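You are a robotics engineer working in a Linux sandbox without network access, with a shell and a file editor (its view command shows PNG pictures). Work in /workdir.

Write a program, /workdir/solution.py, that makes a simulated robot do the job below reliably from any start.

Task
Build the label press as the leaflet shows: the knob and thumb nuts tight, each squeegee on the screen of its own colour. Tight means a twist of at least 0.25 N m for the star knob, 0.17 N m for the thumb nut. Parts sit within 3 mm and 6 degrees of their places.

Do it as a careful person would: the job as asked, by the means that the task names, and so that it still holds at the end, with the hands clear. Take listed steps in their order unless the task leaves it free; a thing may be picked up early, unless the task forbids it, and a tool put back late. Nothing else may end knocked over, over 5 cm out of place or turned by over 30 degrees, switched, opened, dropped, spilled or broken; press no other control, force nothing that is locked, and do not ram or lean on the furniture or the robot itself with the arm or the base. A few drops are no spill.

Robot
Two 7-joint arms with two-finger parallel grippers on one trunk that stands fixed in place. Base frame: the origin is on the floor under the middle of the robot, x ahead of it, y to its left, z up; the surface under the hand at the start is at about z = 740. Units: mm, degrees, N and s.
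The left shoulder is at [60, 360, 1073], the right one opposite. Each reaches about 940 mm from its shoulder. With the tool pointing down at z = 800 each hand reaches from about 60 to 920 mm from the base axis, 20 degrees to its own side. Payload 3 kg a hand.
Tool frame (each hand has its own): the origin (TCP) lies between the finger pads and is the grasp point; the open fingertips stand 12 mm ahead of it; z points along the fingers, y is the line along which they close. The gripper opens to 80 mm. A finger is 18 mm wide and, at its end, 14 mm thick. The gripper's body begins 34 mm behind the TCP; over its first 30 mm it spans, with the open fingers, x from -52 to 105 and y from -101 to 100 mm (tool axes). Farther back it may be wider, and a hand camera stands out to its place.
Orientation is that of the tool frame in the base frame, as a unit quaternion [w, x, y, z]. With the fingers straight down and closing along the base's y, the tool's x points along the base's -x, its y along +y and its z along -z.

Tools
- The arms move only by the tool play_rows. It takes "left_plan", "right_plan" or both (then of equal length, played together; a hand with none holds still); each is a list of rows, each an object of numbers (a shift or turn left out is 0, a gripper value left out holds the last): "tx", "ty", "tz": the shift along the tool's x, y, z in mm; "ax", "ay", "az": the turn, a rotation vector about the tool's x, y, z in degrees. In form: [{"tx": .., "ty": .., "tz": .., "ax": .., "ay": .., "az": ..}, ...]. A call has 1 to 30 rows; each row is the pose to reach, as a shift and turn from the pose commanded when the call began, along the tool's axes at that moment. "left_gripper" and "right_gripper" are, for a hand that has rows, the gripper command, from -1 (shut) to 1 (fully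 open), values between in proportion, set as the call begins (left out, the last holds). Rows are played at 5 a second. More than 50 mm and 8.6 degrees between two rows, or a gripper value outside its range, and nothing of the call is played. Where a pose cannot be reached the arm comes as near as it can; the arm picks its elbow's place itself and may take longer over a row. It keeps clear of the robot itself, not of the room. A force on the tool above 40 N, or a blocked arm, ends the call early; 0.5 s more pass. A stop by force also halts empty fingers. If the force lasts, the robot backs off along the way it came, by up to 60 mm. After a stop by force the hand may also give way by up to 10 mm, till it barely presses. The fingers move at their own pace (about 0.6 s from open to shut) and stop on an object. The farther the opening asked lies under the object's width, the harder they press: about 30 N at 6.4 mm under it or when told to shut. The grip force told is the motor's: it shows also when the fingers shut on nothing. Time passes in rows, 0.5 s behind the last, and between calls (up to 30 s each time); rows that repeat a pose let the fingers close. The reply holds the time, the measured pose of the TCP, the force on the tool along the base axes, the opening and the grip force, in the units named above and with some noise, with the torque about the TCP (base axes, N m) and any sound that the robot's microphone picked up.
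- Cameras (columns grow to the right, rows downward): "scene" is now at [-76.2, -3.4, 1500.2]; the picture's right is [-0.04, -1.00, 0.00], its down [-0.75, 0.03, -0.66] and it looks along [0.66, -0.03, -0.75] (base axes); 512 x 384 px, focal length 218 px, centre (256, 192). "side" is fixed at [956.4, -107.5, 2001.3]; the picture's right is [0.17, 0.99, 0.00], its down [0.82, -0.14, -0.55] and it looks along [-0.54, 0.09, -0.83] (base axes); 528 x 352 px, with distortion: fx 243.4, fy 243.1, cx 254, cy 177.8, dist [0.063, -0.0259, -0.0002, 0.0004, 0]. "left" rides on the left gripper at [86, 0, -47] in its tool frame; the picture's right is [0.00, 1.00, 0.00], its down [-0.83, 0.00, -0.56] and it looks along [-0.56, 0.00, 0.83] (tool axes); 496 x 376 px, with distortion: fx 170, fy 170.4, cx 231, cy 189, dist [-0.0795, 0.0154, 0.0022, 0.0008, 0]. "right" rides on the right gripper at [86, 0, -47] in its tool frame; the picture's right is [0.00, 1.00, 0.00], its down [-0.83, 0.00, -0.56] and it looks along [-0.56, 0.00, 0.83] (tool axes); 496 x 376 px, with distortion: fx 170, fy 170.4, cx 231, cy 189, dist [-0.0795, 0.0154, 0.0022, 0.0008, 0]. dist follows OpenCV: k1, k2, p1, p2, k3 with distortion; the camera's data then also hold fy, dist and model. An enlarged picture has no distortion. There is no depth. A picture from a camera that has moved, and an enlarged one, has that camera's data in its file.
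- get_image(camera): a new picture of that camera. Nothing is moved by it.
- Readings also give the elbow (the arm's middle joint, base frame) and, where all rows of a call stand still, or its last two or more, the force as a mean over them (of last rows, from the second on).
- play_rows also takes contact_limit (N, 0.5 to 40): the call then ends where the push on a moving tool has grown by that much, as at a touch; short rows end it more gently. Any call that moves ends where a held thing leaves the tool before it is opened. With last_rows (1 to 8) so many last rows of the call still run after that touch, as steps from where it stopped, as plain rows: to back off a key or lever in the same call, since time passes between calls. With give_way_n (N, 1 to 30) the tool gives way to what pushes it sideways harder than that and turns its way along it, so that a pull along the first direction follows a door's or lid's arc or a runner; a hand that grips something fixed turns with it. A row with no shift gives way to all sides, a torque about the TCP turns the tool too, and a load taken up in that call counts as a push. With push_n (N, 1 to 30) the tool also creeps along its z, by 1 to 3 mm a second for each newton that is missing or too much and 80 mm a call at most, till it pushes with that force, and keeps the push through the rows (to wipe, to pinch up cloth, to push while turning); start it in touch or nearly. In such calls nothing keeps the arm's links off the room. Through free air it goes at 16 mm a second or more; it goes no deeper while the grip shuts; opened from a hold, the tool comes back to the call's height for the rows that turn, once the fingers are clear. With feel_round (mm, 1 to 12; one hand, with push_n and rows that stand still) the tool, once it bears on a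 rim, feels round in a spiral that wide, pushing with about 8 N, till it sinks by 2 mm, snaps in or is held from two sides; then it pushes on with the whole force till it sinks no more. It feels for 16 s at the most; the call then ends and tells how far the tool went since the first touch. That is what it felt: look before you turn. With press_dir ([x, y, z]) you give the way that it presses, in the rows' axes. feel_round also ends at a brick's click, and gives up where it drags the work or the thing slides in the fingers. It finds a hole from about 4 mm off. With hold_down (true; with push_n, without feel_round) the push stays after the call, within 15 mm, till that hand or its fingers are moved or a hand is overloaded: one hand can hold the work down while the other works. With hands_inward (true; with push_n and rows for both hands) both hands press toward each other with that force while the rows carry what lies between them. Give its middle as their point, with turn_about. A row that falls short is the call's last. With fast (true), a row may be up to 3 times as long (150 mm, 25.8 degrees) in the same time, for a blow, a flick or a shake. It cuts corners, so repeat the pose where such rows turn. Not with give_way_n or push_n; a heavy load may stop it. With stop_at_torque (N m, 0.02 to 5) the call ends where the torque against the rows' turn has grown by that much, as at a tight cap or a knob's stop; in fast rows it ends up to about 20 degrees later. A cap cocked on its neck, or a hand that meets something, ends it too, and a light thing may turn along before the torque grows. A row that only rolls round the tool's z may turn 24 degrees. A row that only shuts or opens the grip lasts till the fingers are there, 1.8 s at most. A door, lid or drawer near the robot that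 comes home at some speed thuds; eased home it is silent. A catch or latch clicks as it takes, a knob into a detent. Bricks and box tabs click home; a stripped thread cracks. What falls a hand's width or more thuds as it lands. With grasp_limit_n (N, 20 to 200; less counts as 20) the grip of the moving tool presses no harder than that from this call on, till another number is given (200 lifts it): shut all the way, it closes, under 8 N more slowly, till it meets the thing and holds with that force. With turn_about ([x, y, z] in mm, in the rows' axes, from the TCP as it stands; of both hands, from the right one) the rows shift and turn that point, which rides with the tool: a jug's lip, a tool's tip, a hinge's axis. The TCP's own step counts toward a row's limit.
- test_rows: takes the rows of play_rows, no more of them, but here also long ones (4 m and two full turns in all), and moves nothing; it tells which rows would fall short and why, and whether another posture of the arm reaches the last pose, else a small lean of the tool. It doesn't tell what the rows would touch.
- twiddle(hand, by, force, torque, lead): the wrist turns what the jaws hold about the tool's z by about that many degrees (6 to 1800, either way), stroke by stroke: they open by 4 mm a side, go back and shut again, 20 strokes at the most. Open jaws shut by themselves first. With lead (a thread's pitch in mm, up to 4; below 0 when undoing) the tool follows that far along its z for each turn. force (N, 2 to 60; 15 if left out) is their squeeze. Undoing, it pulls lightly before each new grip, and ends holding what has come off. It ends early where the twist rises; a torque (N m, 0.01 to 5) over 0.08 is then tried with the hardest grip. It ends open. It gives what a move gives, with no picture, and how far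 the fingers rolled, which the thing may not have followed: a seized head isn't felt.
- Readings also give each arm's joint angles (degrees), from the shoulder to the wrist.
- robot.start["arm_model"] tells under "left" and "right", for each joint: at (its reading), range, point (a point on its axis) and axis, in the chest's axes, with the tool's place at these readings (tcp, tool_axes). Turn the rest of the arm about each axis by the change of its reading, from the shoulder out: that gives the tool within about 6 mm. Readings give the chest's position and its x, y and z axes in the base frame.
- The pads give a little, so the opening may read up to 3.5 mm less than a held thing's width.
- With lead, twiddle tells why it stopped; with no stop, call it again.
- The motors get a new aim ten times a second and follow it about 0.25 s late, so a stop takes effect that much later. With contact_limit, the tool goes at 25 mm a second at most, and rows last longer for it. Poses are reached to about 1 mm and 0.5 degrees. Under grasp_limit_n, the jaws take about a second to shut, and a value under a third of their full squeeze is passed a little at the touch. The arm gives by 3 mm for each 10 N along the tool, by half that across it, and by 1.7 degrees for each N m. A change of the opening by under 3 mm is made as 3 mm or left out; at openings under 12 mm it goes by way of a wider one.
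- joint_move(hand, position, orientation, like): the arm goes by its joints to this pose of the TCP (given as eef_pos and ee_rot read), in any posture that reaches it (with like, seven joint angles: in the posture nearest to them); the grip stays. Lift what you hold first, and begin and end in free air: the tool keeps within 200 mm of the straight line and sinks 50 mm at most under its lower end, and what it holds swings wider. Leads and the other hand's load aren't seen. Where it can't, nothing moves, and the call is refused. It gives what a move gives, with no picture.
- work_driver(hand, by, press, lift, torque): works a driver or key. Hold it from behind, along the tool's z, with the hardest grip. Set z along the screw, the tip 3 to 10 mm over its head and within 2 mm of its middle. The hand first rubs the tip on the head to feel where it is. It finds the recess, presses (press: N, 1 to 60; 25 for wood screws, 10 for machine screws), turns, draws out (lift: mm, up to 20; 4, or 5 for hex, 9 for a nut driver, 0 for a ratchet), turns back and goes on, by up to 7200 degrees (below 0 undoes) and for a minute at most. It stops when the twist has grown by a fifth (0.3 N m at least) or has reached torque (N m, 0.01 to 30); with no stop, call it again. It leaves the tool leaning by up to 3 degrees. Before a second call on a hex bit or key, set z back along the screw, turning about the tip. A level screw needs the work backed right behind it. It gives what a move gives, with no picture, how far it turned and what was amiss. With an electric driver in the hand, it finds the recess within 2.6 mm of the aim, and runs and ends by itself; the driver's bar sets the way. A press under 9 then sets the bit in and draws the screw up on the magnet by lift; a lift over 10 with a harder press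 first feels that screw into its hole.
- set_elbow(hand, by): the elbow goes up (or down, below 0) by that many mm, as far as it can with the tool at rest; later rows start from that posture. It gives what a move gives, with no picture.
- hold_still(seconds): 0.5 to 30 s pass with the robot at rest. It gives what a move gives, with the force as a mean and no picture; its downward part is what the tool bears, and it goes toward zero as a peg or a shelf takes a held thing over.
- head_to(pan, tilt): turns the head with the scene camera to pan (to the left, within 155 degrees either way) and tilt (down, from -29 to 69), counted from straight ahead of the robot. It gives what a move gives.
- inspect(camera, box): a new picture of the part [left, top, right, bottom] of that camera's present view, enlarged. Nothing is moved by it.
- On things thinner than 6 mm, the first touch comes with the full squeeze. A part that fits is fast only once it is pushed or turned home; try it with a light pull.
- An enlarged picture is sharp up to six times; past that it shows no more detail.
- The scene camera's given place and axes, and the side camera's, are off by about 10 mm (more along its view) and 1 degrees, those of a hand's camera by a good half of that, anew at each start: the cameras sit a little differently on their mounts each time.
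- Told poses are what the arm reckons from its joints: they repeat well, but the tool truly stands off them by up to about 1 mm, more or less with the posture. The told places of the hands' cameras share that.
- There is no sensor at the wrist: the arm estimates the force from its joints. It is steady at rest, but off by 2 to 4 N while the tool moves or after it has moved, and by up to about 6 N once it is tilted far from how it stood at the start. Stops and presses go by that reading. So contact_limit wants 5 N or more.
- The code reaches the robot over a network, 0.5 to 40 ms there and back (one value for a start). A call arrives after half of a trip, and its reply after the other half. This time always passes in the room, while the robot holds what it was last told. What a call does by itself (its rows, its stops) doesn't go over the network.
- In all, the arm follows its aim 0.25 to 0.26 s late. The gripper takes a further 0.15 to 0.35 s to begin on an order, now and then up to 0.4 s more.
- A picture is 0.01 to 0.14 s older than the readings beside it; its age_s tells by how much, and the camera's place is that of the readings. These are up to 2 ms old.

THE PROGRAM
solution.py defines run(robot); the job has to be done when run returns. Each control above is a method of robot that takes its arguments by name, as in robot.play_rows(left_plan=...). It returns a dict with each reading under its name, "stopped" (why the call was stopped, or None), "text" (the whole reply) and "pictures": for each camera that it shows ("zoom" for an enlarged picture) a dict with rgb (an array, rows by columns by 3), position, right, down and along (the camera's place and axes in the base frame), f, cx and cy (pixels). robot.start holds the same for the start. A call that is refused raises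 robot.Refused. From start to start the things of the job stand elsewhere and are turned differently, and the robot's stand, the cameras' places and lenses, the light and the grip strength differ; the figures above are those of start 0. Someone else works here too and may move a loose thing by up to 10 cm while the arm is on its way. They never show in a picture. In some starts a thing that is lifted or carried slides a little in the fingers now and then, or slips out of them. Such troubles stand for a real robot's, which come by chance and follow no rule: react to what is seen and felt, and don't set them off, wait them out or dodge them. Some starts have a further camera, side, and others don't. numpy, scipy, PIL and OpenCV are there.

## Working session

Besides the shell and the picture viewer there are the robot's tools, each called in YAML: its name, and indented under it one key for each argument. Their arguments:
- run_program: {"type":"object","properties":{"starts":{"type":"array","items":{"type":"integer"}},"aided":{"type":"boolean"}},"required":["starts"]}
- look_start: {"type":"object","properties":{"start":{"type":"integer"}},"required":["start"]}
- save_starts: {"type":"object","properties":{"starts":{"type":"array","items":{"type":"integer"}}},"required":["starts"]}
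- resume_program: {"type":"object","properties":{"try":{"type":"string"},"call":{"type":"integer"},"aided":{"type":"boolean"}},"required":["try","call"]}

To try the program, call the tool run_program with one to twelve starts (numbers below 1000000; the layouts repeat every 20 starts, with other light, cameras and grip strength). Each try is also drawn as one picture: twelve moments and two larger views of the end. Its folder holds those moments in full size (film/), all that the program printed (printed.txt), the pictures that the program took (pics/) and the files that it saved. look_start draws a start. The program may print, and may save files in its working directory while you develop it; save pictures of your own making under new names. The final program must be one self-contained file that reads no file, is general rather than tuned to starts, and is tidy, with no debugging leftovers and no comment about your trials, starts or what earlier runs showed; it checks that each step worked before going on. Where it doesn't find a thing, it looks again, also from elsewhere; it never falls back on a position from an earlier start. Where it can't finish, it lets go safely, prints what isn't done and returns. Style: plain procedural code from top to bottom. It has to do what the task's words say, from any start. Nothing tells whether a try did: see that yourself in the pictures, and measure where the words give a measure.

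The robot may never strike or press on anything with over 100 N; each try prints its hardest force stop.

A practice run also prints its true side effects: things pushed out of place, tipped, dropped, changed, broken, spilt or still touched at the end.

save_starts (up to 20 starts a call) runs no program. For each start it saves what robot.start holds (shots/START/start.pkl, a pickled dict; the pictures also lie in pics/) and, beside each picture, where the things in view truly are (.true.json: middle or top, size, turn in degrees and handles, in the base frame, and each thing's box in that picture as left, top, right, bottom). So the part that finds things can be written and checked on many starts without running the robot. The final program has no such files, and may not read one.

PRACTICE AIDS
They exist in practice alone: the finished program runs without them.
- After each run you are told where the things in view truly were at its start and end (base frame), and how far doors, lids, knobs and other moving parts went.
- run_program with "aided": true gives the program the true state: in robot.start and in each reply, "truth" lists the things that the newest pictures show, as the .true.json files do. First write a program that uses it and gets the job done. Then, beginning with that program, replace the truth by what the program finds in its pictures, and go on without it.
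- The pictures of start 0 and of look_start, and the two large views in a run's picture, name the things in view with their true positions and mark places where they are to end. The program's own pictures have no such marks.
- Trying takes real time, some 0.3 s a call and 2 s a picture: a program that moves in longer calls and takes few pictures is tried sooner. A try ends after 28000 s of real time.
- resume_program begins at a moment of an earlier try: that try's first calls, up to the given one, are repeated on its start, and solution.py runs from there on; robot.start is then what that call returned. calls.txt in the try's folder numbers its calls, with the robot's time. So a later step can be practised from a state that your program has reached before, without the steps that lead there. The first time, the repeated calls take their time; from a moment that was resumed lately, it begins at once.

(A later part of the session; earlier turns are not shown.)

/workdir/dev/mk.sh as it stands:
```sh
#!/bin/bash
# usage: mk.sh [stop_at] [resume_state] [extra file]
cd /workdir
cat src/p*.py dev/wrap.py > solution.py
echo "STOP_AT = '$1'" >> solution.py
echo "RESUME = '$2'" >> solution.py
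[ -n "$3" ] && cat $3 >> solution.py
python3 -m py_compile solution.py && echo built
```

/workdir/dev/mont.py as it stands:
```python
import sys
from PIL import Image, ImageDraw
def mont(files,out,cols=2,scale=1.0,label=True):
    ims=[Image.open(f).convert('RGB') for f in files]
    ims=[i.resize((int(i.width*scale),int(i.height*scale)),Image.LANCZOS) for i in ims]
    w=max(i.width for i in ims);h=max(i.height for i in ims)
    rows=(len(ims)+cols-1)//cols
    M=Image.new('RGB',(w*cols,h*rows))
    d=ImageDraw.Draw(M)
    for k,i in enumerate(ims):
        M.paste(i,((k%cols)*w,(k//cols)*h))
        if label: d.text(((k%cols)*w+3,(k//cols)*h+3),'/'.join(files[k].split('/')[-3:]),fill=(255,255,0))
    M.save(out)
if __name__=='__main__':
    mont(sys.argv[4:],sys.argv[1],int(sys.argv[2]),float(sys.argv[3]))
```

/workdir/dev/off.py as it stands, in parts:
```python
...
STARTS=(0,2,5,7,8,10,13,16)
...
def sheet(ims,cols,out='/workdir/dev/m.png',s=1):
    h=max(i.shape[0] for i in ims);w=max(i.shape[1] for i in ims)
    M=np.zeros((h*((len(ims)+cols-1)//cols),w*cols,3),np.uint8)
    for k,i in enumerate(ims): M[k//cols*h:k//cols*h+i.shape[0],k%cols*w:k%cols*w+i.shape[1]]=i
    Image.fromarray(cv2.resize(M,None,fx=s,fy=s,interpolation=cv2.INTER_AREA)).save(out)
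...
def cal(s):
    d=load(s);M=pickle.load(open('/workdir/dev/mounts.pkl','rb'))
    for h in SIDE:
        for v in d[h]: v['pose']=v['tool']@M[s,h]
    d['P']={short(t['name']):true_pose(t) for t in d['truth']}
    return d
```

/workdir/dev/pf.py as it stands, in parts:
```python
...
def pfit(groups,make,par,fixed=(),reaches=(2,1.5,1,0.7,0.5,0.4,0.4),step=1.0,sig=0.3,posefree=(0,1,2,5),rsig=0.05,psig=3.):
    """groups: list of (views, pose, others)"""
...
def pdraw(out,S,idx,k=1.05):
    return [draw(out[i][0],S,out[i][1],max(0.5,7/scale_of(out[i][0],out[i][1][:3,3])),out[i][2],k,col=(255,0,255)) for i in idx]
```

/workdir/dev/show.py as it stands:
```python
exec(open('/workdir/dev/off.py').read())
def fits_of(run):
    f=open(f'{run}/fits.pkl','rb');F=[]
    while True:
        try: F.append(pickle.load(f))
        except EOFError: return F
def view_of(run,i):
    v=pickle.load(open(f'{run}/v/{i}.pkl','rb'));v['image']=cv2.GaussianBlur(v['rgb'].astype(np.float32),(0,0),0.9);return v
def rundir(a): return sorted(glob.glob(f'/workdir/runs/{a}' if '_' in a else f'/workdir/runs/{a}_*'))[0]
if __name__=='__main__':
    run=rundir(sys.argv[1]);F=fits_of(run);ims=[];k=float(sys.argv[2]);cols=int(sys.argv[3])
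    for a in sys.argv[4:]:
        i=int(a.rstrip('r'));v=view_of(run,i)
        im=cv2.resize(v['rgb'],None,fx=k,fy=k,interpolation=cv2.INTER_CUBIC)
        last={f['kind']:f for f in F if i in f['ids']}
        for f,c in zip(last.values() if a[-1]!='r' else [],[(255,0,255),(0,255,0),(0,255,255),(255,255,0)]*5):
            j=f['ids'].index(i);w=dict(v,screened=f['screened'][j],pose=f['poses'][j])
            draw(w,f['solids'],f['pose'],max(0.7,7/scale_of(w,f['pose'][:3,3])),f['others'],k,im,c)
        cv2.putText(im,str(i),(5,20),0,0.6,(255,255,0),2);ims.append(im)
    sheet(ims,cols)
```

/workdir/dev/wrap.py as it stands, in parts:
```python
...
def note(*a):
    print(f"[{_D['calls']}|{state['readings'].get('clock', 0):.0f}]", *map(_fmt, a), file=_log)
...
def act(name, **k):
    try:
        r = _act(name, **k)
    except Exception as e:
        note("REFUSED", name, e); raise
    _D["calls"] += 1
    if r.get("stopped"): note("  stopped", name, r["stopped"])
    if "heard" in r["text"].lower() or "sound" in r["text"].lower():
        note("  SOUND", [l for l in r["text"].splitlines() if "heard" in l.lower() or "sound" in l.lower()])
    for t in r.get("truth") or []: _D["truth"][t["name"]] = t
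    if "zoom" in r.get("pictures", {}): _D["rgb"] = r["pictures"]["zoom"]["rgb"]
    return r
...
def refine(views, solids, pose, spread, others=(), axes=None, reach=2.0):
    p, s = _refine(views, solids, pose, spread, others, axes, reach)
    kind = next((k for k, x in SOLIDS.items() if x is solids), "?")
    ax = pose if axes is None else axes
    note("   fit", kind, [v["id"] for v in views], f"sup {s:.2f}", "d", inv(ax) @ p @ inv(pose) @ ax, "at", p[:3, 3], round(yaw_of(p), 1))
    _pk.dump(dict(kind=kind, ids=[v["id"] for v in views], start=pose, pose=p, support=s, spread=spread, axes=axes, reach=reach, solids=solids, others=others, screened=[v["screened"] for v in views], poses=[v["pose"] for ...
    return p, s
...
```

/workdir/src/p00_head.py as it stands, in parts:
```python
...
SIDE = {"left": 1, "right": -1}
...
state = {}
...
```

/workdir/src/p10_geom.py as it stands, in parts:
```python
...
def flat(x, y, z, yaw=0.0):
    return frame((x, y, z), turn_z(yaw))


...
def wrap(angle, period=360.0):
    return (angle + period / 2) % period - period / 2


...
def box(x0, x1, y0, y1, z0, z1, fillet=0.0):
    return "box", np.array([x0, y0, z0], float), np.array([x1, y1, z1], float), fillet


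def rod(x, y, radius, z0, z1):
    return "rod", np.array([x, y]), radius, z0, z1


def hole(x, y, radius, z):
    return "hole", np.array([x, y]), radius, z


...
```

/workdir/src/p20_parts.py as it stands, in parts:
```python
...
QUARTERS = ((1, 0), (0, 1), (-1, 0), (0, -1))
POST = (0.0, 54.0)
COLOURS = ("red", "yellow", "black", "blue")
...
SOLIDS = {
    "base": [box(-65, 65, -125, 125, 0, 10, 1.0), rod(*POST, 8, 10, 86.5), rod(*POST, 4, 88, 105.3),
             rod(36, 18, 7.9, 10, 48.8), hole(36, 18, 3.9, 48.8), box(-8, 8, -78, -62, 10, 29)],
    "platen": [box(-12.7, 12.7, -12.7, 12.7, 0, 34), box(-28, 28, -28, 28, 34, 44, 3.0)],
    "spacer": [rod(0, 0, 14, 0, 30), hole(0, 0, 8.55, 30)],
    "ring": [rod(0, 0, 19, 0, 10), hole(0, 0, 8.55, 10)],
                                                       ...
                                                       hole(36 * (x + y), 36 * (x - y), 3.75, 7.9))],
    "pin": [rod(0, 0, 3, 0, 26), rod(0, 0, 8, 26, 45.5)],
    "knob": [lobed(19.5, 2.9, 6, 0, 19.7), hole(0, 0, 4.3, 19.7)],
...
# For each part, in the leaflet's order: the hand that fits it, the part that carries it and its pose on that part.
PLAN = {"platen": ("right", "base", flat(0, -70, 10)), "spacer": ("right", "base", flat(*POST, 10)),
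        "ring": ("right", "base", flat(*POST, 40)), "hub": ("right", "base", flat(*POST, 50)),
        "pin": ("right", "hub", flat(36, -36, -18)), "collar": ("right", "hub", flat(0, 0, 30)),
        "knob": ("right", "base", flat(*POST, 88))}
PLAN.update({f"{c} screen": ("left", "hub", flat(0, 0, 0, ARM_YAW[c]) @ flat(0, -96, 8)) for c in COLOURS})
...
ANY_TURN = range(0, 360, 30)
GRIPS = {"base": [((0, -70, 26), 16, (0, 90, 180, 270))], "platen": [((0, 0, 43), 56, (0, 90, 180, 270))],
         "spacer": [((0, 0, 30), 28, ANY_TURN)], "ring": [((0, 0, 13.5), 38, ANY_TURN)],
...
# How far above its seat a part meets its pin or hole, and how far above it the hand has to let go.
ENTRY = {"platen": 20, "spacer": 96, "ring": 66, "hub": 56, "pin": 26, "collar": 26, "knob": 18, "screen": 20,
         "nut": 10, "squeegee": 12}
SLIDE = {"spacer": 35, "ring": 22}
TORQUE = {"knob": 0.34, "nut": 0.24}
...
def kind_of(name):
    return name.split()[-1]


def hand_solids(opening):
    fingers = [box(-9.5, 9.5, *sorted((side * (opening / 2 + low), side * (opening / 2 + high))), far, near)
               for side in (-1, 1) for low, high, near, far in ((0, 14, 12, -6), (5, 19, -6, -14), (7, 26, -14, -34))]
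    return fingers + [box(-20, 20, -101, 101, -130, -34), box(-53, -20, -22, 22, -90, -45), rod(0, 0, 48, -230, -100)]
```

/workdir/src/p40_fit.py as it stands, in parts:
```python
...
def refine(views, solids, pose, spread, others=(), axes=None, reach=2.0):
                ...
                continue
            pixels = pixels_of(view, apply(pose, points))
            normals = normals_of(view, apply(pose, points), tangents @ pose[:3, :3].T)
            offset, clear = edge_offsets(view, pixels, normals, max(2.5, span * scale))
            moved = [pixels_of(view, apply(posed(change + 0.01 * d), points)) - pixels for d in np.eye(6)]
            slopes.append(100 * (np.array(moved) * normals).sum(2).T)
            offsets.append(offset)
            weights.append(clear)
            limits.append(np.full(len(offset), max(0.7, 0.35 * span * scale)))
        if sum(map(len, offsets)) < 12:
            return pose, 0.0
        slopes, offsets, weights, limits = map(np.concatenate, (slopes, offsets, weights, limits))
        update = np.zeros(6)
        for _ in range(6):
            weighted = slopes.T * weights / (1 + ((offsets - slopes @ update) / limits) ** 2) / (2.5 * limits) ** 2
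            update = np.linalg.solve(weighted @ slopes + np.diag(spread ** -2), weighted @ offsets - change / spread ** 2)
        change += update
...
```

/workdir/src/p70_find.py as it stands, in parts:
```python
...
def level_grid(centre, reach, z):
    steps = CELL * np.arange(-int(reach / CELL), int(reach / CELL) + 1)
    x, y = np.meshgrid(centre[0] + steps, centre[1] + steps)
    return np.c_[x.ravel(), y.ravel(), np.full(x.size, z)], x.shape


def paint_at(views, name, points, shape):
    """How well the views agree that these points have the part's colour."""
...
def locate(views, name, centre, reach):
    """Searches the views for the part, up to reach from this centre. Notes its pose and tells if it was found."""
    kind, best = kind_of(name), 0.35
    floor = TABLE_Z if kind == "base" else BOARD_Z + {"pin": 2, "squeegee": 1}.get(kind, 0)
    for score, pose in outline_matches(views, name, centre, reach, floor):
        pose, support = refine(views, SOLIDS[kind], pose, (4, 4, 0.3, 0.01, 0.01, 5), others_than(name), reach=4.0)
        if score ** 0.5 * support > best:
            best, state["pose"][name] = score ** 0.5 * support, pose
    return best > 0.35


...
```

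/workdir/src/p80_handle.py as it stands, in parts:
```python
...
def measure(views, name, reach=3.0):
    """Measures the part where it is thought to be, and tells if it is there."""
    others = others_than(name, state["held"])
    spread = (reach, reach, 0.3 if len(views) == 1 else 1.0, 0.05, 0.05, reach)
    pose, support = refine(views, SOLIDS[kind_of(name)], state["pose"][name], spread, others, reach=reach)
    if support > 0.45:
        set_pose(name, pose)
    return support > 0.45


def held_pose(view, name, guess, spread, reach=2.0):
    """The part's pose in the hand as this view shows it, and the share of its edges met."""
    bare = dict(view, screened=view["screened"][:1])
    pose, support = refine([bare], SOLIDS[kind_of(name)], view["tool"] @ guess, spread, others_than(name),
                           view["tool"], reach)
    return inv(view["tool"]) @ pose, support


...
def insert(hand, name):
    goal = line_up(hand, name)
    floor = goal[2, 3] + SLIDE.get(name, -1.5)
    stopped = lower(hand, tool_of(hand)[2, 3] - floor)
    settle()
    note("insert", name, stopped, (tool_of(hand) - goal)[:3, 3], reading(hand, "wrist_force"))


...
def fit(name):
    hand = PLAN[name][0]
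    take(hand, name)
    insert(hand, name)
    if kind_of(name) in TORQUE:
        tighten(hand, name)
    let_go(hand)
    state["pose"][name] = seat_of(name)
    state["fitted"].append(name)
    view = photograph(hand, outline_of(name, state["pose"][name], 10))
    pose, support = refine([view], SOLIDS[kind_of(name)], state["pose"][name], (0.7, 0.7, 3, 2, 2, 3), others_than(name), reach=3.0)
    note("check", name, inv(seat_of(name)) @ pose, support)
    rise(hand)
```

View /workdir/dev/m.png

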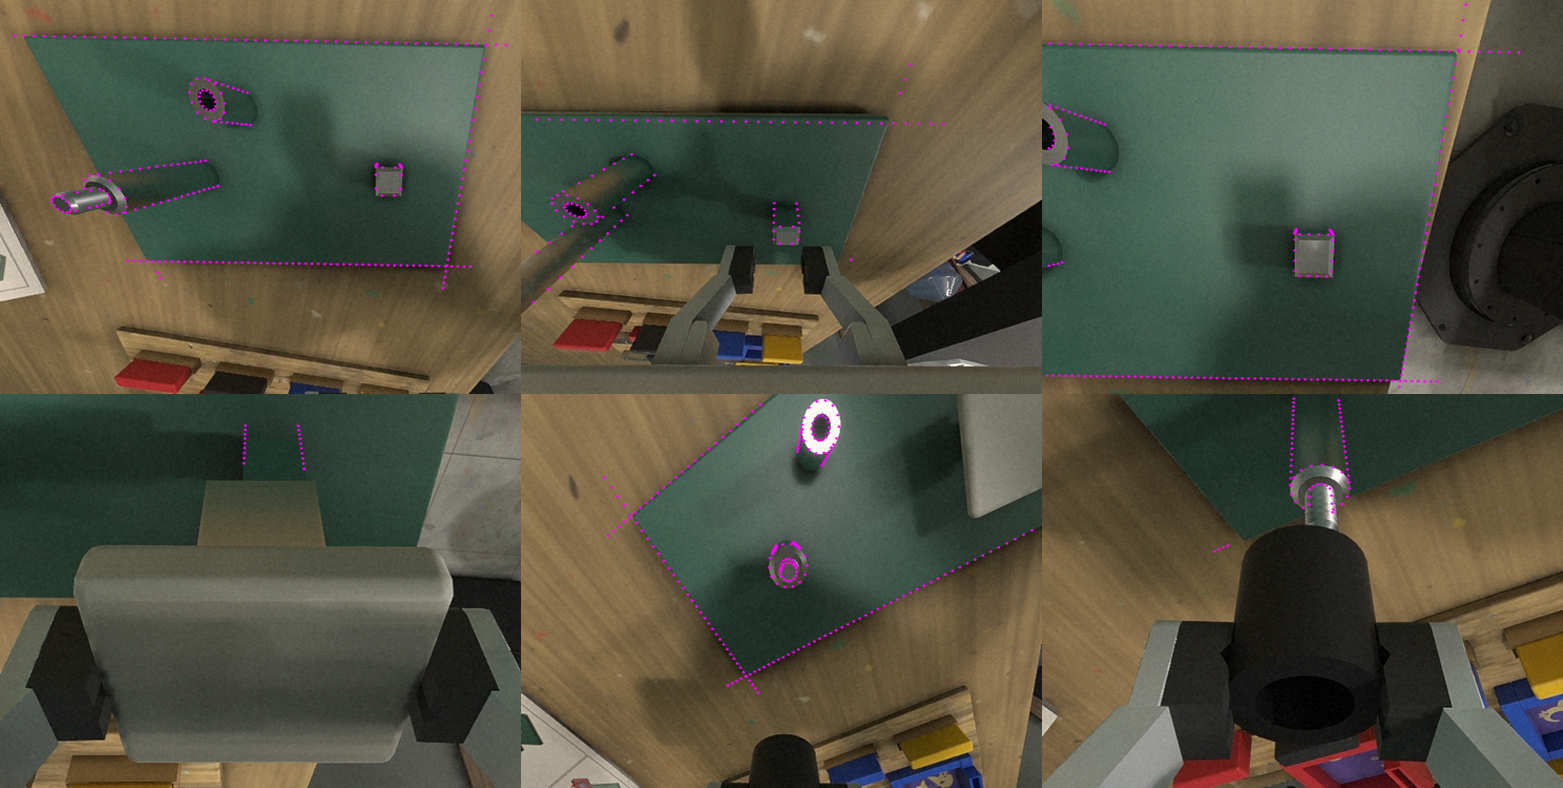

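```bash
cd /workdir/dev && cat > g4.py <<'E'
exec(open('/workdir/dev/pf.py').read())
R=rundir('008');V=lambda *a:[view_of(R,i) for i in a]
def base(p):
    p=NS(**p)
    return [box(-p.a,p.a,-p.b,p.b,0,p.t,p.f),rod(0,p.y,p.r,p.t,p.h),rod(0,p.y,4,p.h+1.5,p.h3),rod(0,p.y,p.r2,p.h3,p.h2),rod(p.sx,p.sy,p.sr,p.t,p.sh),hole(p.sx,p.sy,p.si,p.sh),box(-p.w,p.w,p.py-p.w,p.py+p.w,p.t,p.ph)]
G=[(V(13,14,15,16),flat(660.3,-6.3,739.7,-71.5),[]),(V(17,18,22,23),flat(534,-18,739.7,-84.4),[]),(V(28,29),flat(534.6,-18.6,739.7,-84.4),[(SOLIDS['platen'],flat(460,-25,768,5),8)])]
for f in (0,1.5):
  p,out=pfit(G,base,dict(a=65,b=125,t=12,f=f,y=50,r=8,h=88,r2=3,h3=104,h2=106,sx=36,sy=14,sr=8,sh=50,si=3.75,w=8,py=-74,ph=31),fixed=('f',),reaches=(2,1.5,1,0.7,0.5,0.5),posefree=(0,1,5))
ims=pdraw(out,base(p),(2,6,9))
def pin(p): p=NS(**p);return [rod(0,0,p.r,p.z,p.h-p.c),rod(0,0,p.r-p.c,p.h-p.c,p.h),box(-p.w,p.w,-p.w,p.w,0,p.t)]
p,out=pfit([(V(43,44,45,46,47,48,52),flat(567.9,-432.5,748.6,5),[])],pin,dict(r=7.8,z=32,h=48,c=0.7,w=12,t=30),reaches=(3,3,2,1.5,1,0.7,0.5,0.5),posefree=(0,1,5))
ims+=pdraw(out,pin(p),(0,1,3))
sheet(ims,3)
E
python3 g4.py
```

```text
a=64.33(0.08) b=124.42(0.14) t=12.43(0.25) y=49.96(0.09) r=7.88(0.03) h=88.70(0.21) r2=2.63(0.08) h3=104.90(0.22) h2=106.70(0.23) sx=35.92(0.05) sy=14.23(0.06) sr=7.91(0.03) sh=51.55(0.22) si=3.79(0.06) w=8.02(0.03) py=-73.79(0.10) ph=33.09(0.28)
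  pose [659.48  -7.44 739.7 ] -71.79
  pose [534.   -18.68 739.7 ] -84.35
  pose [534.57 -18.89 739.7 ] -84.49
  viewdev [0.16 0.37 0.44 0.03 0.03 0.03] mad 0.277
a=65.01(0.08) b=124.95(0.15) t=12.26(0.27) y=49.69(0.09) r=7.87(0.03) h=88.61(0.22) r2=2.66(0.08) h3=104.84(0.22) h2=106.58(0.23) sx=35.82(0.05) sy=14.01(0.06) sr=7.91(0.03) sh=51.27(0.23) si=3.81(0.06) w=8.01(0.03) py=-73.90(0.10) ph=32.86(0.29)
  pose [659.83  -7.61 739.7 ] -71.69
  pose [534.12 -18.83 739.7 ] -84.33
  pose [534.82 -18.82 739.7 ] -84.42
  viewdev [0.15 0.48 0.23 0.02 0.02 0.04] mad 0.223
r=7.95(0.03) z=30.61(0.29) h=47.06(0.22) c=0.08(0.05) w=10.95(0.05) t=30.14(0.28)
  pose [ 567.54 -432.42  748.6 ] 5.19
  viewdev [0.23 0.15 0.06 0.   0.01 0.  ] mad 0.154
```

View /workdir/dev/m.png

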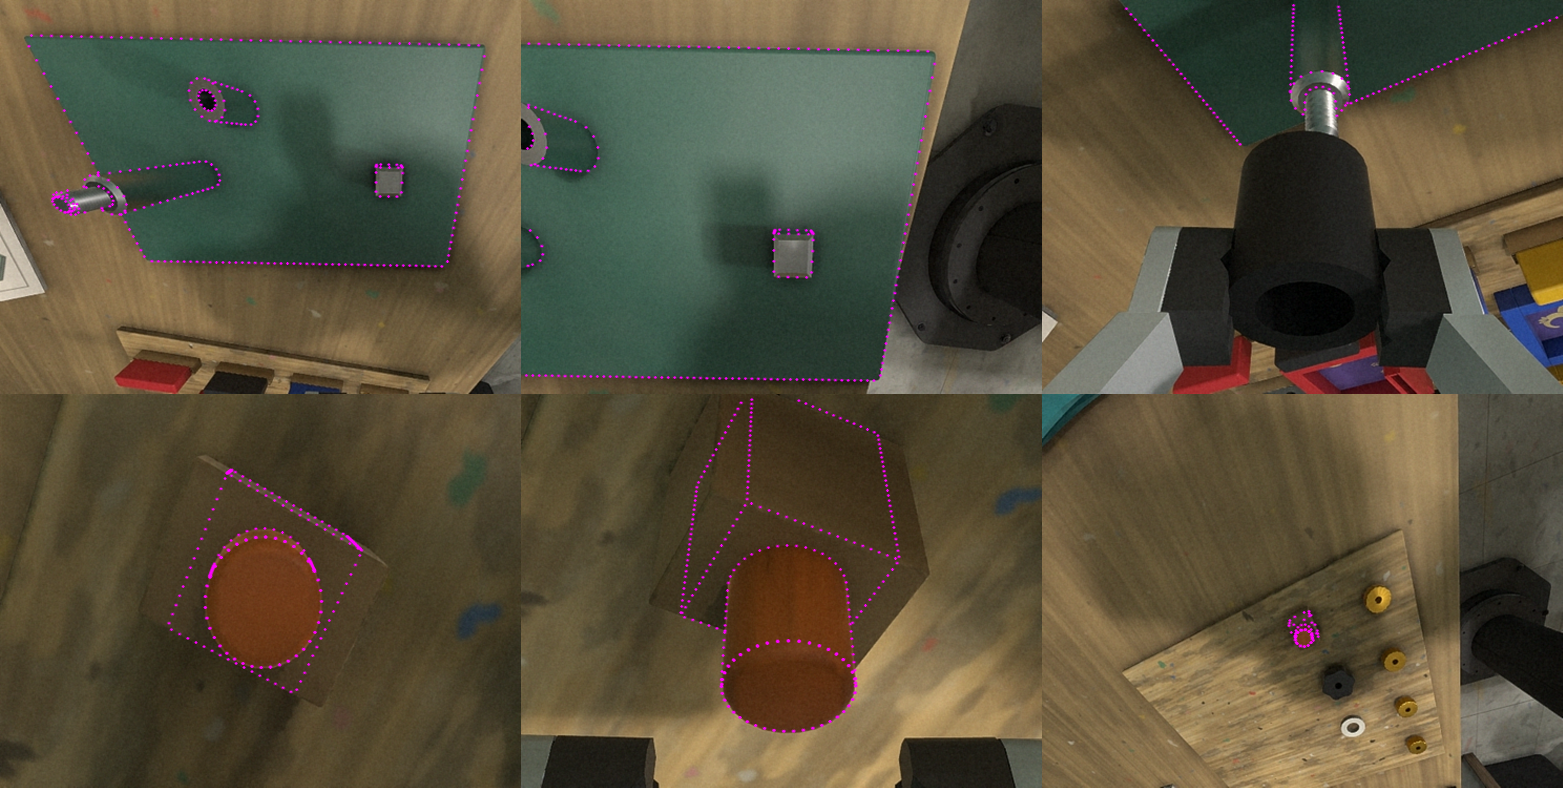

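```bash
cd /workdir && python3 - <<'E'
p='src/p20_parts.py';s=open(p).read()
s=s.replace('POST = (0.0, 54.0)','POST = (0.0, 50.0)')
s=s.replace('''[box(-65, 65, -125, 125, 0, 10, 1.0), rod(*POST, 8, 10, 86.5), rod(*POST, 4, 88, 105.3),
             rod(36, 18, 7.9, 10, 48.8), hole(36, 18, 3.9, 48.8), box(-8, 8, -78, -62, 10, 29)]''','''[box(-65, 65, -125, 125, 0, 12, 1.5), rod(*POST, 7.9, 12, 88.4), rod(*POST, 4, 90, 104.6),
             rod(36, 14, 7.9, 12, 51), hole(36, 14, 3.8, 51), box(-8, 8, -82, -66, 12, 32.6)]''')
s=s.replace('"pin": [rod(0, 0, 3, 0, 26), rod(0, 0, 8, 26, 45.5)]','"pin": [rod(0, 0, 3, 0, 28), rod(0, 0, 7.95, 28.3, 45)]')
a=s.index('HOLDERS');b=s.index('HEIGHT')
s=s[:a]+s[b:]
s=s.replace('flat(0, -70, 10)','flat(0, -74, 12)').replace('flat(*POST, 10)','flat(*POST, 12)').replace('flat(*POST, 40)','flat(*POST, 42)').replace('flat(*POST, 50)','flat(*POST, 52)').replace('flat(*POST, 88)','flat(*POST, 90)').replace('flat(36, -36, -18)','flat(36, -36, -20)')
s=s.replace('((0, -70, 26), 16','((0, -74, 28), 16')
s=s.replace('''ENTRY = {"platen": 20, "spacer": 96, "ring": 66, "hub": 56, "pin": 26, "collar": 26, "knob": 18,''','''ENTRY = {"platen": 22, "spacer": 94, "ring": 64, "hub": 54, "pin": 28, "collar": 24, "knob": 16,''')
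s=s.replace('SLIDE = {"spacer": 35, "ring": 22}','SLIDE = {"spacer": 33, "ring": 20}')
s=s.replace('''def hand_solids(''','''def shown_solids(name):
    """The pin's shaft and a squeegee's blade are out of sight while the part stands."""
    return SOLIDS[kind_of(name)][kind_of(name) in ("pin", "squeegee"):]


def hand_solids(''')
open(p,'w').write(s)
p='src/p70_find.py';s=open(p).read()
s=s.replace('refine(views, SOLIDS[kind], pose','refine(views, shown_solids(name), pose')
open(p,'w').write(s)
p='src/p80_handle.py';s=open(p).read()
s=s.replace('refine(views, SOLIDS[kind_of(name)]','refine(views, shown_solids(name)').replace('refine([bare], SOLIDS[kind_of(name)]','refine([bare], shown_solids(name)').replace('refine([view], SOLIDS[kind_of(name)]','refine([view], shown_solids(name)')
s=s.replace('note("insert", name, stopped,','note("insert", name, bool(stopped),')
open(p,'w').write(s)
p='src/p40_fit.py';s=open(p).read()
s=s.replace('limits.append(np.full(len(offset), max(0.7, 0.35 * span * scale)))','limits.append(np.full(len(offset), max(0.7, 0.2 * scale, 0.35 * span * scale)))')
open(p,'w').write(s)
p='dev/wrap.py';s=open(p).read()
s=s.replace('if x is solids)','if x[-1] is solids[-1])').replace('note("  stopped", name, r["stopped"])','note("  stopped", name, r["stopped"][:110])')
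open(p,'w').write(s)
E
dev/mk.sh "red screen"
```

```text
built
```

run_program:
  starts: [0]

```text
start 0: the program ran to its end; ended at 583 s after 308 calls; force stops 0; side effects: none; picture: runs/009_start0/film.png
truly, at the start (base frame, mm): press base middle [660.0, -7.0, 793.0], turned -72.0 degrees; label platen middle [737.0, -408.0, 771.0], turned -85.0 degrees; spacer tube middle [648.0, -425.0, 764.0], turned -85.0 degrees; brass ring middle [544.0, -213.0, 754.0], turned -85.0 degrees; white collar middle [550.0, -283.0, 753.0], turned -85.0 degrees; cross hub middle [677.0, -267.0, 764.0], turned -85.0 degrees; lock pin middle [568.0, -432.0, 774.0], turned -85.0 degrees; black label screen middle [693.0, 423.0, 762.0], turned -84.0 degrees; black label squeegee middle [674.0, 206.0, 769.0], turned 6.0 degrees; red label screen middle [706.0, 306.0, 762.0], turned -84.0 degrees; red label squeegee middle [753.0, 215.0, 769.0], turned 6.0 degrees; yellow label screen middle [528.0, 405.0, 762.0], turned -84.0 degrees; yellow label squeegee middle [515.0, 188.0, 769.0], turned 6.0 degrees; blue label screen middle [541.0, 288.0, 762.0], turned -84.0 degrees; blue label squeegee middle [594.0, 197.0, 769.0], turned 6.0 degrees; star knob middle [552.0, -358.0, 759.0], turned -85.0 degrees
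truly, at the end (base frame, mm): press base middle [535.0, -18.0, 793.0], turned -86.0 degrees; label platen middle [462.0, -23.0, 775.0], turned 4.0 degrees; spacer tube middle [585.0, -15.0, 768.0], turned -50.0 degrees; brass ring middle [585.0, -15.0, 788.0], turned -82.0 degrees; white collar middle [586.0, -15.0, 827.0], turned -86.0 degrees; cross hub middle [586.0, -15.0, 808.0], turned -86.0 degrees; lock pin middle [552.0, -52.0, 796.0], turned -49.0 degrees; black label screen middle [693.0, 423.0, 762.0], turned -84.0 degrees; black label squeegee middle [674.0, 206.0, 769.0], turned 6.0 degrees; red label screen middle [706.0, 306.0, 762.0], turned -84.0 degrees; red label squeegee middle [753.0, 215.0, 769.0], turned 6.0 degrees; yellow label screen middle [528.0, 405.0, 762.0], turned -84.0 degrees; yellow label squeegee middle [515.0, 188.0, 769.0], turned 6.0 degrees; blue label screen middle [541.0, 288.0, 762.0], turned -84.0 degrees; blue label squeegee middle [594.0, 197.0, 769.0], turned 6.0 degrees; star knob middle [585.0, -15.0, 841.0], turned -69.0 degrees
Not done: dev stop
```

```bash
cd /workdir && sed -n '/== state platen/,$p' runs/009_start0/log.txt | cut -c1-260 | grep -v "stopped play_rows" | grep -vE "^(right|left)_|^chest|^head|^clock" | head -150
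```

```text
[69|123] == state platen
[73|134]    fit platen [19] sup 1.00 d <-0.73 -1.28 0.48 | 0.00 -0.00 0.09> at [ 735.98 -408.76  749.67] 5.30
[77|137]    fit platen [20] sup 0.98 d <0.18 0.54 -0.02 | -0.01 0.02 0.07> at [ 736.11 -408.2   749.65] 5.40
[77|137]    fit platen [19, 20] sup 0.77 d <-0.19 -0.06 0.14 | -0.00 0.02 -0.07> at [ 735.93 -408.28  749.79] 5.30
[86|146]    fit platen [21] sup 0.99 d <-0.20 -0.31 0.03 | -0.00 0.19 -0.06> at [ 736.02 -408.58  749.66] 5.40
[86|146]    fit platen [21] sup 0.99 d <-0.01 0.01 -0.02 | -0.00 0.24 -0.04> at [ 735.84 -408.59  749.68] 5.40
[91|154]    fit base [22] sup 0.98 d <-0.79 0.65 0.52 | -0.02 -0.01 0.05> at [535.95 -18.77 740.98] -85.80
[95|157]    fit base [22, 23] sup 0.97 d <-0.01 -0.05 0.23 | -0.00 -0.01 -0.02> at [535.9  -18.76 741.2 ] -85.80
[95|157]    fit platen [23] sup 0.98 d <0.05 0.02 -0.06 | -0.03 -0.15 -0.12> at [462.18 -24.25 783.04] 94.20
[95|157] slide platen <0.05 0.02 -0.06 | -0.03 -0.15 -0.12> 0.98
[99|165] insert platen False [0.36 0.44 0.13] [0.6 0.3 2.1]
[103|169]    fit platen [24] sup 0.97 d <-0.45 0.24 0.33 | -0.16 -0.11 0.04> at [462.31 -23.71 753.56] -85.80
[103|169] check platen <-0.45 0.24 0.33 | -0.16 -0.11 0.04> 0.97
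[104|171] == state spacer
[108|176]    fit spacer [25] sup 0.91 d <-0.20 -0.51 0.01 | 0.01 -0.01 -0.00> at [ 647.74 -426.36  749.21] 0.00
[112|180]    fit spacer [26] sup 0.92 d <0.16 0.58 0.14 | -0.01 -0.00 0.00> at [ 647.9  -425.78  749.35] 0.00
[112|180]    fit spacer [25, 26] sup 0.84 d <-0.26 -0.46 0.39 | 0.01 -0.00 0.00> at [ 647.64 -426.24  749.74] 0.00
[119|188]    fit spacer [27] sup 0.97 d <-0.58 -0.60 -0.97 | -0.01 0.02 0.04> at [ 648.34 -426.57  749.6 ] -0.00
[119|188]    fit spacer [27] sup 0.97 d <0.00 -0.00 -0.02 | -0.03 0.08 -0.00> at [ 648.3  -426.58  749.63] -0.00
[124|195]    fit base [28] sup 0.93 d <1.11 0.00 0.17 | 0.00 -0.01 -0.09> at [535.98 -19.86 741.37] -85.90
[128|197]    fit base [28, 29] sup 0.84 d <0.01 -0.30 0.22 | -0.00 -0.00 0.06> at [535.69 -19.9  741.58] -85.80
[128|197]    fit spacer [29] sup 0.94 d <-0.04 0.00 0.02 | -0.10 -0.02 -0.01> at [586.69 -16.3  855.3 ] 34.30
[128|197] slide spacer <-0.04 0.00 0.02 | -0.10 -0.02 -0.01> 0.94
[132|206] insert spacer False [-0.2  -0.02 33.64] [0.1 0.2 0.5]
[136|210]    fit spacer [30] sup 0.98 d <-0.28 -0.31 -0.25 | 0.33 -0.05 0.00> at [585.23 -16.   753.31] -85.80
[136|210] check spacer <-0.28 -0.31 -0.25 | 0.33 -0.05 0.00> 0.98
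[137|212] == state ring
[141|216]    fit ring [31] sup 1.00 d <1.96 0.42 -0.03 | 0.00 -0.00 0.00> at [ 544.89 -214.09  749.17] 0.00
[145|219]    fit ring [32] sup 1.00 d <-0.25 0.37 0.16 | 0.00 0.00 -0.00> at [ 544.63 -213.72  749.33] 0.00
[145|219]    fit ring [31, 32] sup 0.97 d <0.03 -0.25 0.19 | -0.00 0.01 0.00> at [ 544.66 -213.97  749.51] 0.00
[154|229]    fit ring [33] sup 1.00 d <-0.23 -0.00 0.12 | 0.00 0.05 -0.29> at [ 544.78 -213.78  749.4 ] 0.30
[154|229]    fit ring [33] sup 1.00 d <0.01 -0.00 -0.02 | -0.00 0.19 0.00> at [ 544.75 -213.83  749.41] 0.30
[159|235]    fit base [34] sup 0.93 d <0.19 0.28 -0.03 | -0.00 -0.01 -0.04> at [535.99 -20.07 741.56] -85.90
[163|237]    fit base [34, 35] sup 0.78 d <0.06 -0.92 -0.38 | -0.03 -0.00 0.08> at [535.08 -20.19 741.18] -85.80
[163|237]    fit ring [35] sup 0.99 d <0.05 -0.01 -0.04 | -0.02 -0.00 0.00> at [585.95 -16.63 856.35] 4.30
[163|237] slide ring <0.05 -0.01 -0.04 | -0.02 -0.00 0.00> 0.99
[167|247] insert ring False [ 0.18  0.16 20.16] [ 0.3 -0.3  0.4]
[171|251]    fit ring [36] sup 0.98 d <-0.22 0.16 0.41 | -0.06 -0.07 0.00> at [585.12 -16.25 783.54] -85.80
[171|251] check ring <-0.22 0.16 0.41 | -0.06 -0.07 0.00> 0.98
[172|252] == state hub
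[176|256]    fit hub [37] sup 0.89 d <1.62 -0.78 -0.14 | 0.01 0.00 -0.04> at [ 677.88 -268.1   749.15] 5.30
[180|259]    fit hub [38] sup 0.86 d <-0.31 0.24 0.37 | -0.02 0.02 -0.03> at [ 677.55 -267.89  749.53] 5.30
[180|259]    fit hub [37, 38] sup 0.85 d <0.12 -0.07 -0.03 | 0.00 0.02 -0.00> at [ 677.67 -267.95  749.49] 5.30
[187|267]    fit hub [39] sup 0.85 d <-0.06 -0.44 -0.38 | -0.00 0.01 -0.12> at [ 677.85 -268.1   749.58] 5.40
[187|267]    fit hub [39] sup 0.85 d <0.01 -0.00 -0.03 | -0.01 -0.02 -0.00> at [ 677.85 -268.1   749.6 ] 5.40
[192|274]    fit base [40] sup 0.91 d <0.17 0.60 0.10 | 0.00 -0.01 -0.07> at [535.69 -20.32 741.28] -85.90
[196|278]    fit base [40, 41] sup 0.82 d <-0.08 -0.04 0.20 | -0.00 -0.01 0.00> at [535.64 -20.24 741.48] -85.90
[196|278]    fit hub [41] sup 0.85 d <-0.01 -0.04 -0.04 | -0.05 0.03 -0.00> at [586.05 -16.65 855.34] 3.90
[196|278] slide hub <-0.01 -0.04 -0.04 | -0.05 0.03 -0.00> 0.85
[200|287] insert hub False [-0.31  0.16  0.44] [-0.1  3.3  0.8]
[204|292]    fit hub [42] sup 0.83 d <-0.54 0.50 0.17 | -0.02 -0.09 -0.01> at [586.01 -16.01 793.61] -85.90
[204|292] check hub <-0.54 0.50 0.17 | -0.02 -0.09 -0.01> 0.83
[205|293] == state pin
[209|299]    fit pin [43] sup 1.00 d <-0.38 -0.03 0.09 | -0.00 0.00 -0.00> at [ 567.91 -433.18  751.24] 0.00
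[213|302]    fit pin [44] sup 0.92 d <0.01 0.62 0.14 | -0.00 -0.00 -0.00> at [ 567.91 -432.56  751.38] -0.00
[213|302]    fit pin [43, 44] sup 0.80 d <-0.11 -0.37 0.31 | 0.00 -0.00 0.00> at [ 567.81 -432.93  751.68] 0.00
[220|310]    fit pin [45] sup 0.71 d <-0.14 -0.83 -0.46 | 0.00 -0.00 0.09> at [ 568.24 -433.58  752.04] -0.10
[220|310]    fit pin [45] sup 0.82 d <0.67 -0.01 -0.49 | 0.02 -0.31 0.00> at [ 567.88 -433.82  752.54] -0.10
[225|317]    fit hub [46] sup 0.85 d <-0.62 0.58 -0.08 | -0.01 0.01 0.09> at [586.09 -15.91 793.36] -85.80
[229|320]    fit hub [46, 47] sup 0.84 d <-0.16 -0.09 0.38 | -0.01 -0.01 -0.03> at [585.99 -15.76 793.74] -85.80
[229|320]    fit pin [47] sup 0.80 d <-0.14 -0.04 0.07 | 0.02 0.56 -0.00> at [553.03 -55.29 809.97] 34.20
[229|320] slide pin <-0.14 -0.04 0.07 | 0.02 0.56 -0.00> 0.80
[233|328] insert pin False [ 0.29  0.13 -0.78] [-0.2 -0.6  2.4]
[237|332]    fit pin [48] sup 0.80 d <-0.61 -0.01 -0.61 | -0.69 -1.09 0.00> at [552.64 -53.71 773.21] -85.80
[237|332] check pin <-0.61 -0.01 -0.61 | -0.69 -1.09 0.00> 0.80
[238|334] == state collar
[242|338]    fit collar [49] sup 1.00 d <1.23 0.37 0.11 | 0.00 -0.00 -0.00> at [ 550.57 -283.83  749.36] 0.00
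[246|342]    fit collar [50] sup 0.99 d <-0.05 0.32 0.26 | 0.00 -0.00 -0.00> at [ 550.53 -283.51  749.62] -0.00
[246|342]    fit collar [49, 50] sup 0.99 d <-0.06 -0.30 0.27 | -0.00 0.00 0.00> at [ 550.47 -283.81  749.89] 0.00
[253|349]    fit collar [51] sup 0.98 d <0.09 -0.92 0.27 | -0.00 0.01 -0.10> at [ 551.21 -284.36  749.52] 0.10
[253|349]    fit collar [51] sup 0.98 d <-0.02 -0.01 0.02 | -0.03 0.06 -0.00> at [ 551.22 -284.35  749.5 ] 0.10
[258|355]    fit hub [52] sup 0.89 d <0.34 0.57 -0.19 | 0.00 0.00 -0.06> at [586.58 -16.06 793.55] -85.90
[262|358]    fit hub [52, 53] sup 0.88 d <-0.10 -0.35 0.19 | 0.02 -0.01 0.00> at [586.22 -15.98 793.74] -85.90
[262|358]    fit collar [53] sup 0.97 d <0.14 0.00 -0.10 | -0.00 0.09 0.00> at [586.14 -15.57 856.11] 4.30
[262|358] slide collar <0.14 0.00 -0.10 | -0.00 0.09 0.00> 0.97
[266|366] insert collar False [-0.3   0.09 -0.42] [-1.5  1.6  3.2]
[270|371]    fit collar [54] sup 0.98 d <-0.15 0.07 -0.18 | -0.01 -0.11 0.00> at [586.3  -15.79 823.56] -85.90
[270|371] check collar <-0.15 0.07 -0.18 | -0.01 -0.11 0.00> 0.98
[271|372] == state knob
[275|377]    fit knob [55] sup 0.96 d <1.11 0.12 0.45 | 0.00 -0.00 0.82> at [ 552.07 -359.17  749.69] 5.20
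[279|380]    fit knob [56] sup 0.70 d <-0.20 0.20 0.21 | 0.00 -0.00 0.03> at [ 551.85 -358.99  749.9 ] 5.30
[279|380]    fit knob [55, 56] sup 0.77 d <0.07 -0.17 0.14 | 0.01 0.00 0.09> at [ 551.94 -359.16  750.04] 5.40
[286|388]    fit knob [57] sup 0.74 d <-0.16 -0.85 0.10 | 0.00 0.06 -0.84> at [ 552.77 -359.39  749.84] 6.20
[286|388]    fit knob [57] sup 0.74 d <0.23 0.02 -0.25 | 0.14 0.92 0.10> at [ 552.59 -359.86  750.08] 6.10
[291|396]    fit base [58] sup 0.92 d <0.03 -0.08 -0.10 | 0.00 0.01 0.07> at [536.23 -19.69 741.68] -85.80
[295|400]    fit base [58, 59] sup 0.92 d <0.14 -0.02 -0.53 | -0.00 0.00 -0.00> at [536.22 -19.83 741.15] -85.80
[295|400]    fit knob [59] sup 0.75 d <-0.46 0.04 0.28 | 0.12 -0.46 0.43> at [586.22 -16.65 855.71] 33.70
[295|400] slide knob <-0.46 0.04 0.28 | 0.12 -0.46 0.43> 0.75
[299|405] insert knob True [-0.41  0.46  8.13] [ 0.1 -0.4  0.6]
[300|474] twiddle clock: 474.1
fingers rolled: 1090.0
strokes: 7
[301|540] twiddle clock: 540.0
fingers rolled: 900.0
strokes: 6
[302|575]   stopped twiddle the twist at the wrist rose to the torque asked for
[302|575] twiddle clock: 575.1
fingers rolled: 183.0
strokes: 4
stopped: the twist at the wrist rose to the torque asked for
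[306|579]    fit knob [60] sup 0.71 d <-0.47 -0.80 0.26 | -0.05 -0.84 -11.70> at [585.32 -15.66 831.37] -97.50
[306|579] check knob <-0.47 -0.80 0.26 | -0.05 -0.84 -11.70> 0.71
[308|583] == state red screen
[308|583] end; cpu 37.21 pics 60
```

```bash
cd /workdir && grep -A22 "^\[302|575\] twiddle" runs/009_start0/log.txt; tail -5 runs/009_start0/calls.txt | cut -c1-200; ls runs/009_start0; dev/mk.sh "" /workdir/runs/009_start0/state_308.pkl
```

```text
[302|575] twiddle clock: 575.1
left_eef_pos: [430.1, 400.4, 1029.9]
left_ee_rot: [0.001, 0.003, 1.0, 0.0]
left_wrist_force: [-1.2, 1.0, 0.3]
left_mean force: [-1.2, 0.94, 0.42]
left_torque: [0.02, -0.1, -0.1]
left_gripper_width: 80.0
left_finger_force: 0.1
left_joint angles: [12.0, -29.8, -18.0, 153.4, -10.7, 55.6, 2.1]
left_elbow: [-22.0, 403.0, 1386.0]
right_eef_pos: [585.1, -15.2, 852.5]
right_ee_rot: [0.003, -0.538, 0.843, 0.002]
right_wrist_force: [-1.2, 0.3, -0.1]
right_mean force: [-1.16, 0.36, -0.16]
right_torque: [-0.02, -0.06, -0.02]
right_gripper_width: 57.3
right_finger_force: 0.1
right_joint angles: [22.6, 31.1, 11.1, 110.0, -8.7, 39.5, -26.3]
right_elbow: [268.0, -256.1, 1302.0]
chest position: [0.0, 0.1, 1073.0]
chest axes: [[1.0, 0.0, 0.0], [0.0, 1.0, 0.0], [0.0, 0.0, 1.0]]
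head pan, tilt: [-2.2, 48.9]
fingers rolled: 183.0
304 578.1 s play_rows
305 579.1 s hold_still
306 579.1 s inspect
307 579.9 s play_rows
308 583.3 s play_rows
calls.txt
film
film.png
fits.pkl
log.txt
pics
printed.txt
solution.py
state_104.pkl
state_137.pkl
state_172.pkl
state_205.pkl
state_238.pkl
state_271.pkl
state_308.pkl
state_69.pkl
v
built
```

resume_program:
  try: "009_start0"
  call: 308
  aided: true

```text
start 0: the program ran to its end; ended at 583 s after 0 calls; force stops 0; side effects: none; picture: runs/010_start0/film.png
truly, at the start (base frame, mm): press base middle [660.0, -7.0, 793.0], turned -72.0 degrees; label platen middle [737.0, -408.0, 771.0], turned -85.0 degrees; spacer tube middle [648.0, -425.0, 764.0], turned -85.0 degrees; brass ring middle [544.0, -213.0, 754.0], turned -85.0 degrees; white collar middle [550.0, -283.0, 753.0], turned -85.0 degrees; cross hub middle [677.0, -267.0, 764.0], turned -85.0 degrees; lock pin middle [568.0, -432.0, 774.0], turned -85.0 degrees; black label screen middle [693.0, 423.0, 762.0], turned -84.0 degrees; black label squeegee middle [674.0, 206.0, 769.0], turned 6.0 degrees; red label screen middle [706.0, 306.0, 762.0], turned -84.0 degrees; red label squeegee middle [753.0, 215.0, 769.0], turned 6.0 degrees; yellow label screen middle [528.0, 405.0, 762.0], turned -84.0 degrees; yellow label squeegee middle [515.0, 188.0, 769.0], turned 6.0 degrees; blue label screen middle [541.0, 288.0, 762.0], turned -84.0 degrees; blue label squeegee middle [594.0, 197.0, 769.0], turned 6.0 degrees; star knob middle [552.0, -358.0, 759.0], turned -85.0 degrees
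truly, at the end (base frame, mm): press base middle [535.0, -18.0, 793.0], turned -86.0 degrees; label platen middle [462.0, -23.0, 775.0], turned 4.0 degrees; spacer tube middle [585.0, -15.0, 768.0], turned -50.0 degrees; brass ring middle [585.0, -15.0, 788.0], turned -82.0 degrees; white collar middle [586.0, -15.0, 827.0], turned -86.0 degrees; cross hub middle [586.0, -15.0, 808.0], turned -86.0 degrees; lock pin middle [552.0, -52.0, 796.0], turned -49.0 degrees; black label screen middle [693.0, 423.0, 762.0], turned -84.0 degrees; black label squeegee middle [674.0, 206.0, 769.0], turned 6.0 degrees; red label screen middle [706.0, 306.0, 762.0], turned -84.0 degrees; red label squeegee middle [753.0, 215.0, 769.0], turned 6.0 degrees; yellow label screen middle [528.0, 405.0, 762.0], turned -84.0 degrees; yellow label squeegee middle [515.0, 188.0, 769.0], turned 6.0 degrees; blue label screen middle [541.0, 288.0, 762.0], turned -84.0 degrees; blue label squeegee middle [594.0, 197.0, 769.0], turned 6.0 degrees; star knob middle [585.0, -15.0, 841.0], turned -69.0 degrees
Not done: there is no room to grip the red screen
```

```bash
cd /workdir/dev && cat > t5.py <<'E'
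exec(open('/workdir/dev/off.py').read())
ims=[]
for s in STARTS:
    d=cal(s);state['pose']={};state['wood']={}
    V=[]
    for h in SIDE:
        state['wood'][h]=np.median([np.median(np.log(v['image']+8).reshape(-1,3),0) for v in d[h][:6]],0)
        for v in d[h]: v['hand']=h
        V+=d[h][:6]+d[h][8:]
    P,sh=level_grid((820,0),450,742)
    im=cv2.cvtColor((255*paint_at(V,'platen',P,sh)).astype(np.uint8),cv2.COLOR_GRAY2RGB)
    for x in range(400,1300,100): im[:,int((x-370)/1.5)]=(255,0,0) if x==800 else (0,90,0)
    for y in range(-400,500,100): im[int((y+450)/1.5)]=(255,0,0) if y==0 else (0,90,0)
    ims.append(im[:,150:500])
sheet(ims,4,s=0.9)
E
python3 t5.py; python3 mont.py m2.png 4 0.75 $(for i in 1 3 4 6 9 11 12 14; do echo ../shots/$i/pics/*scene.png; done)
```

```text
(no output)
```

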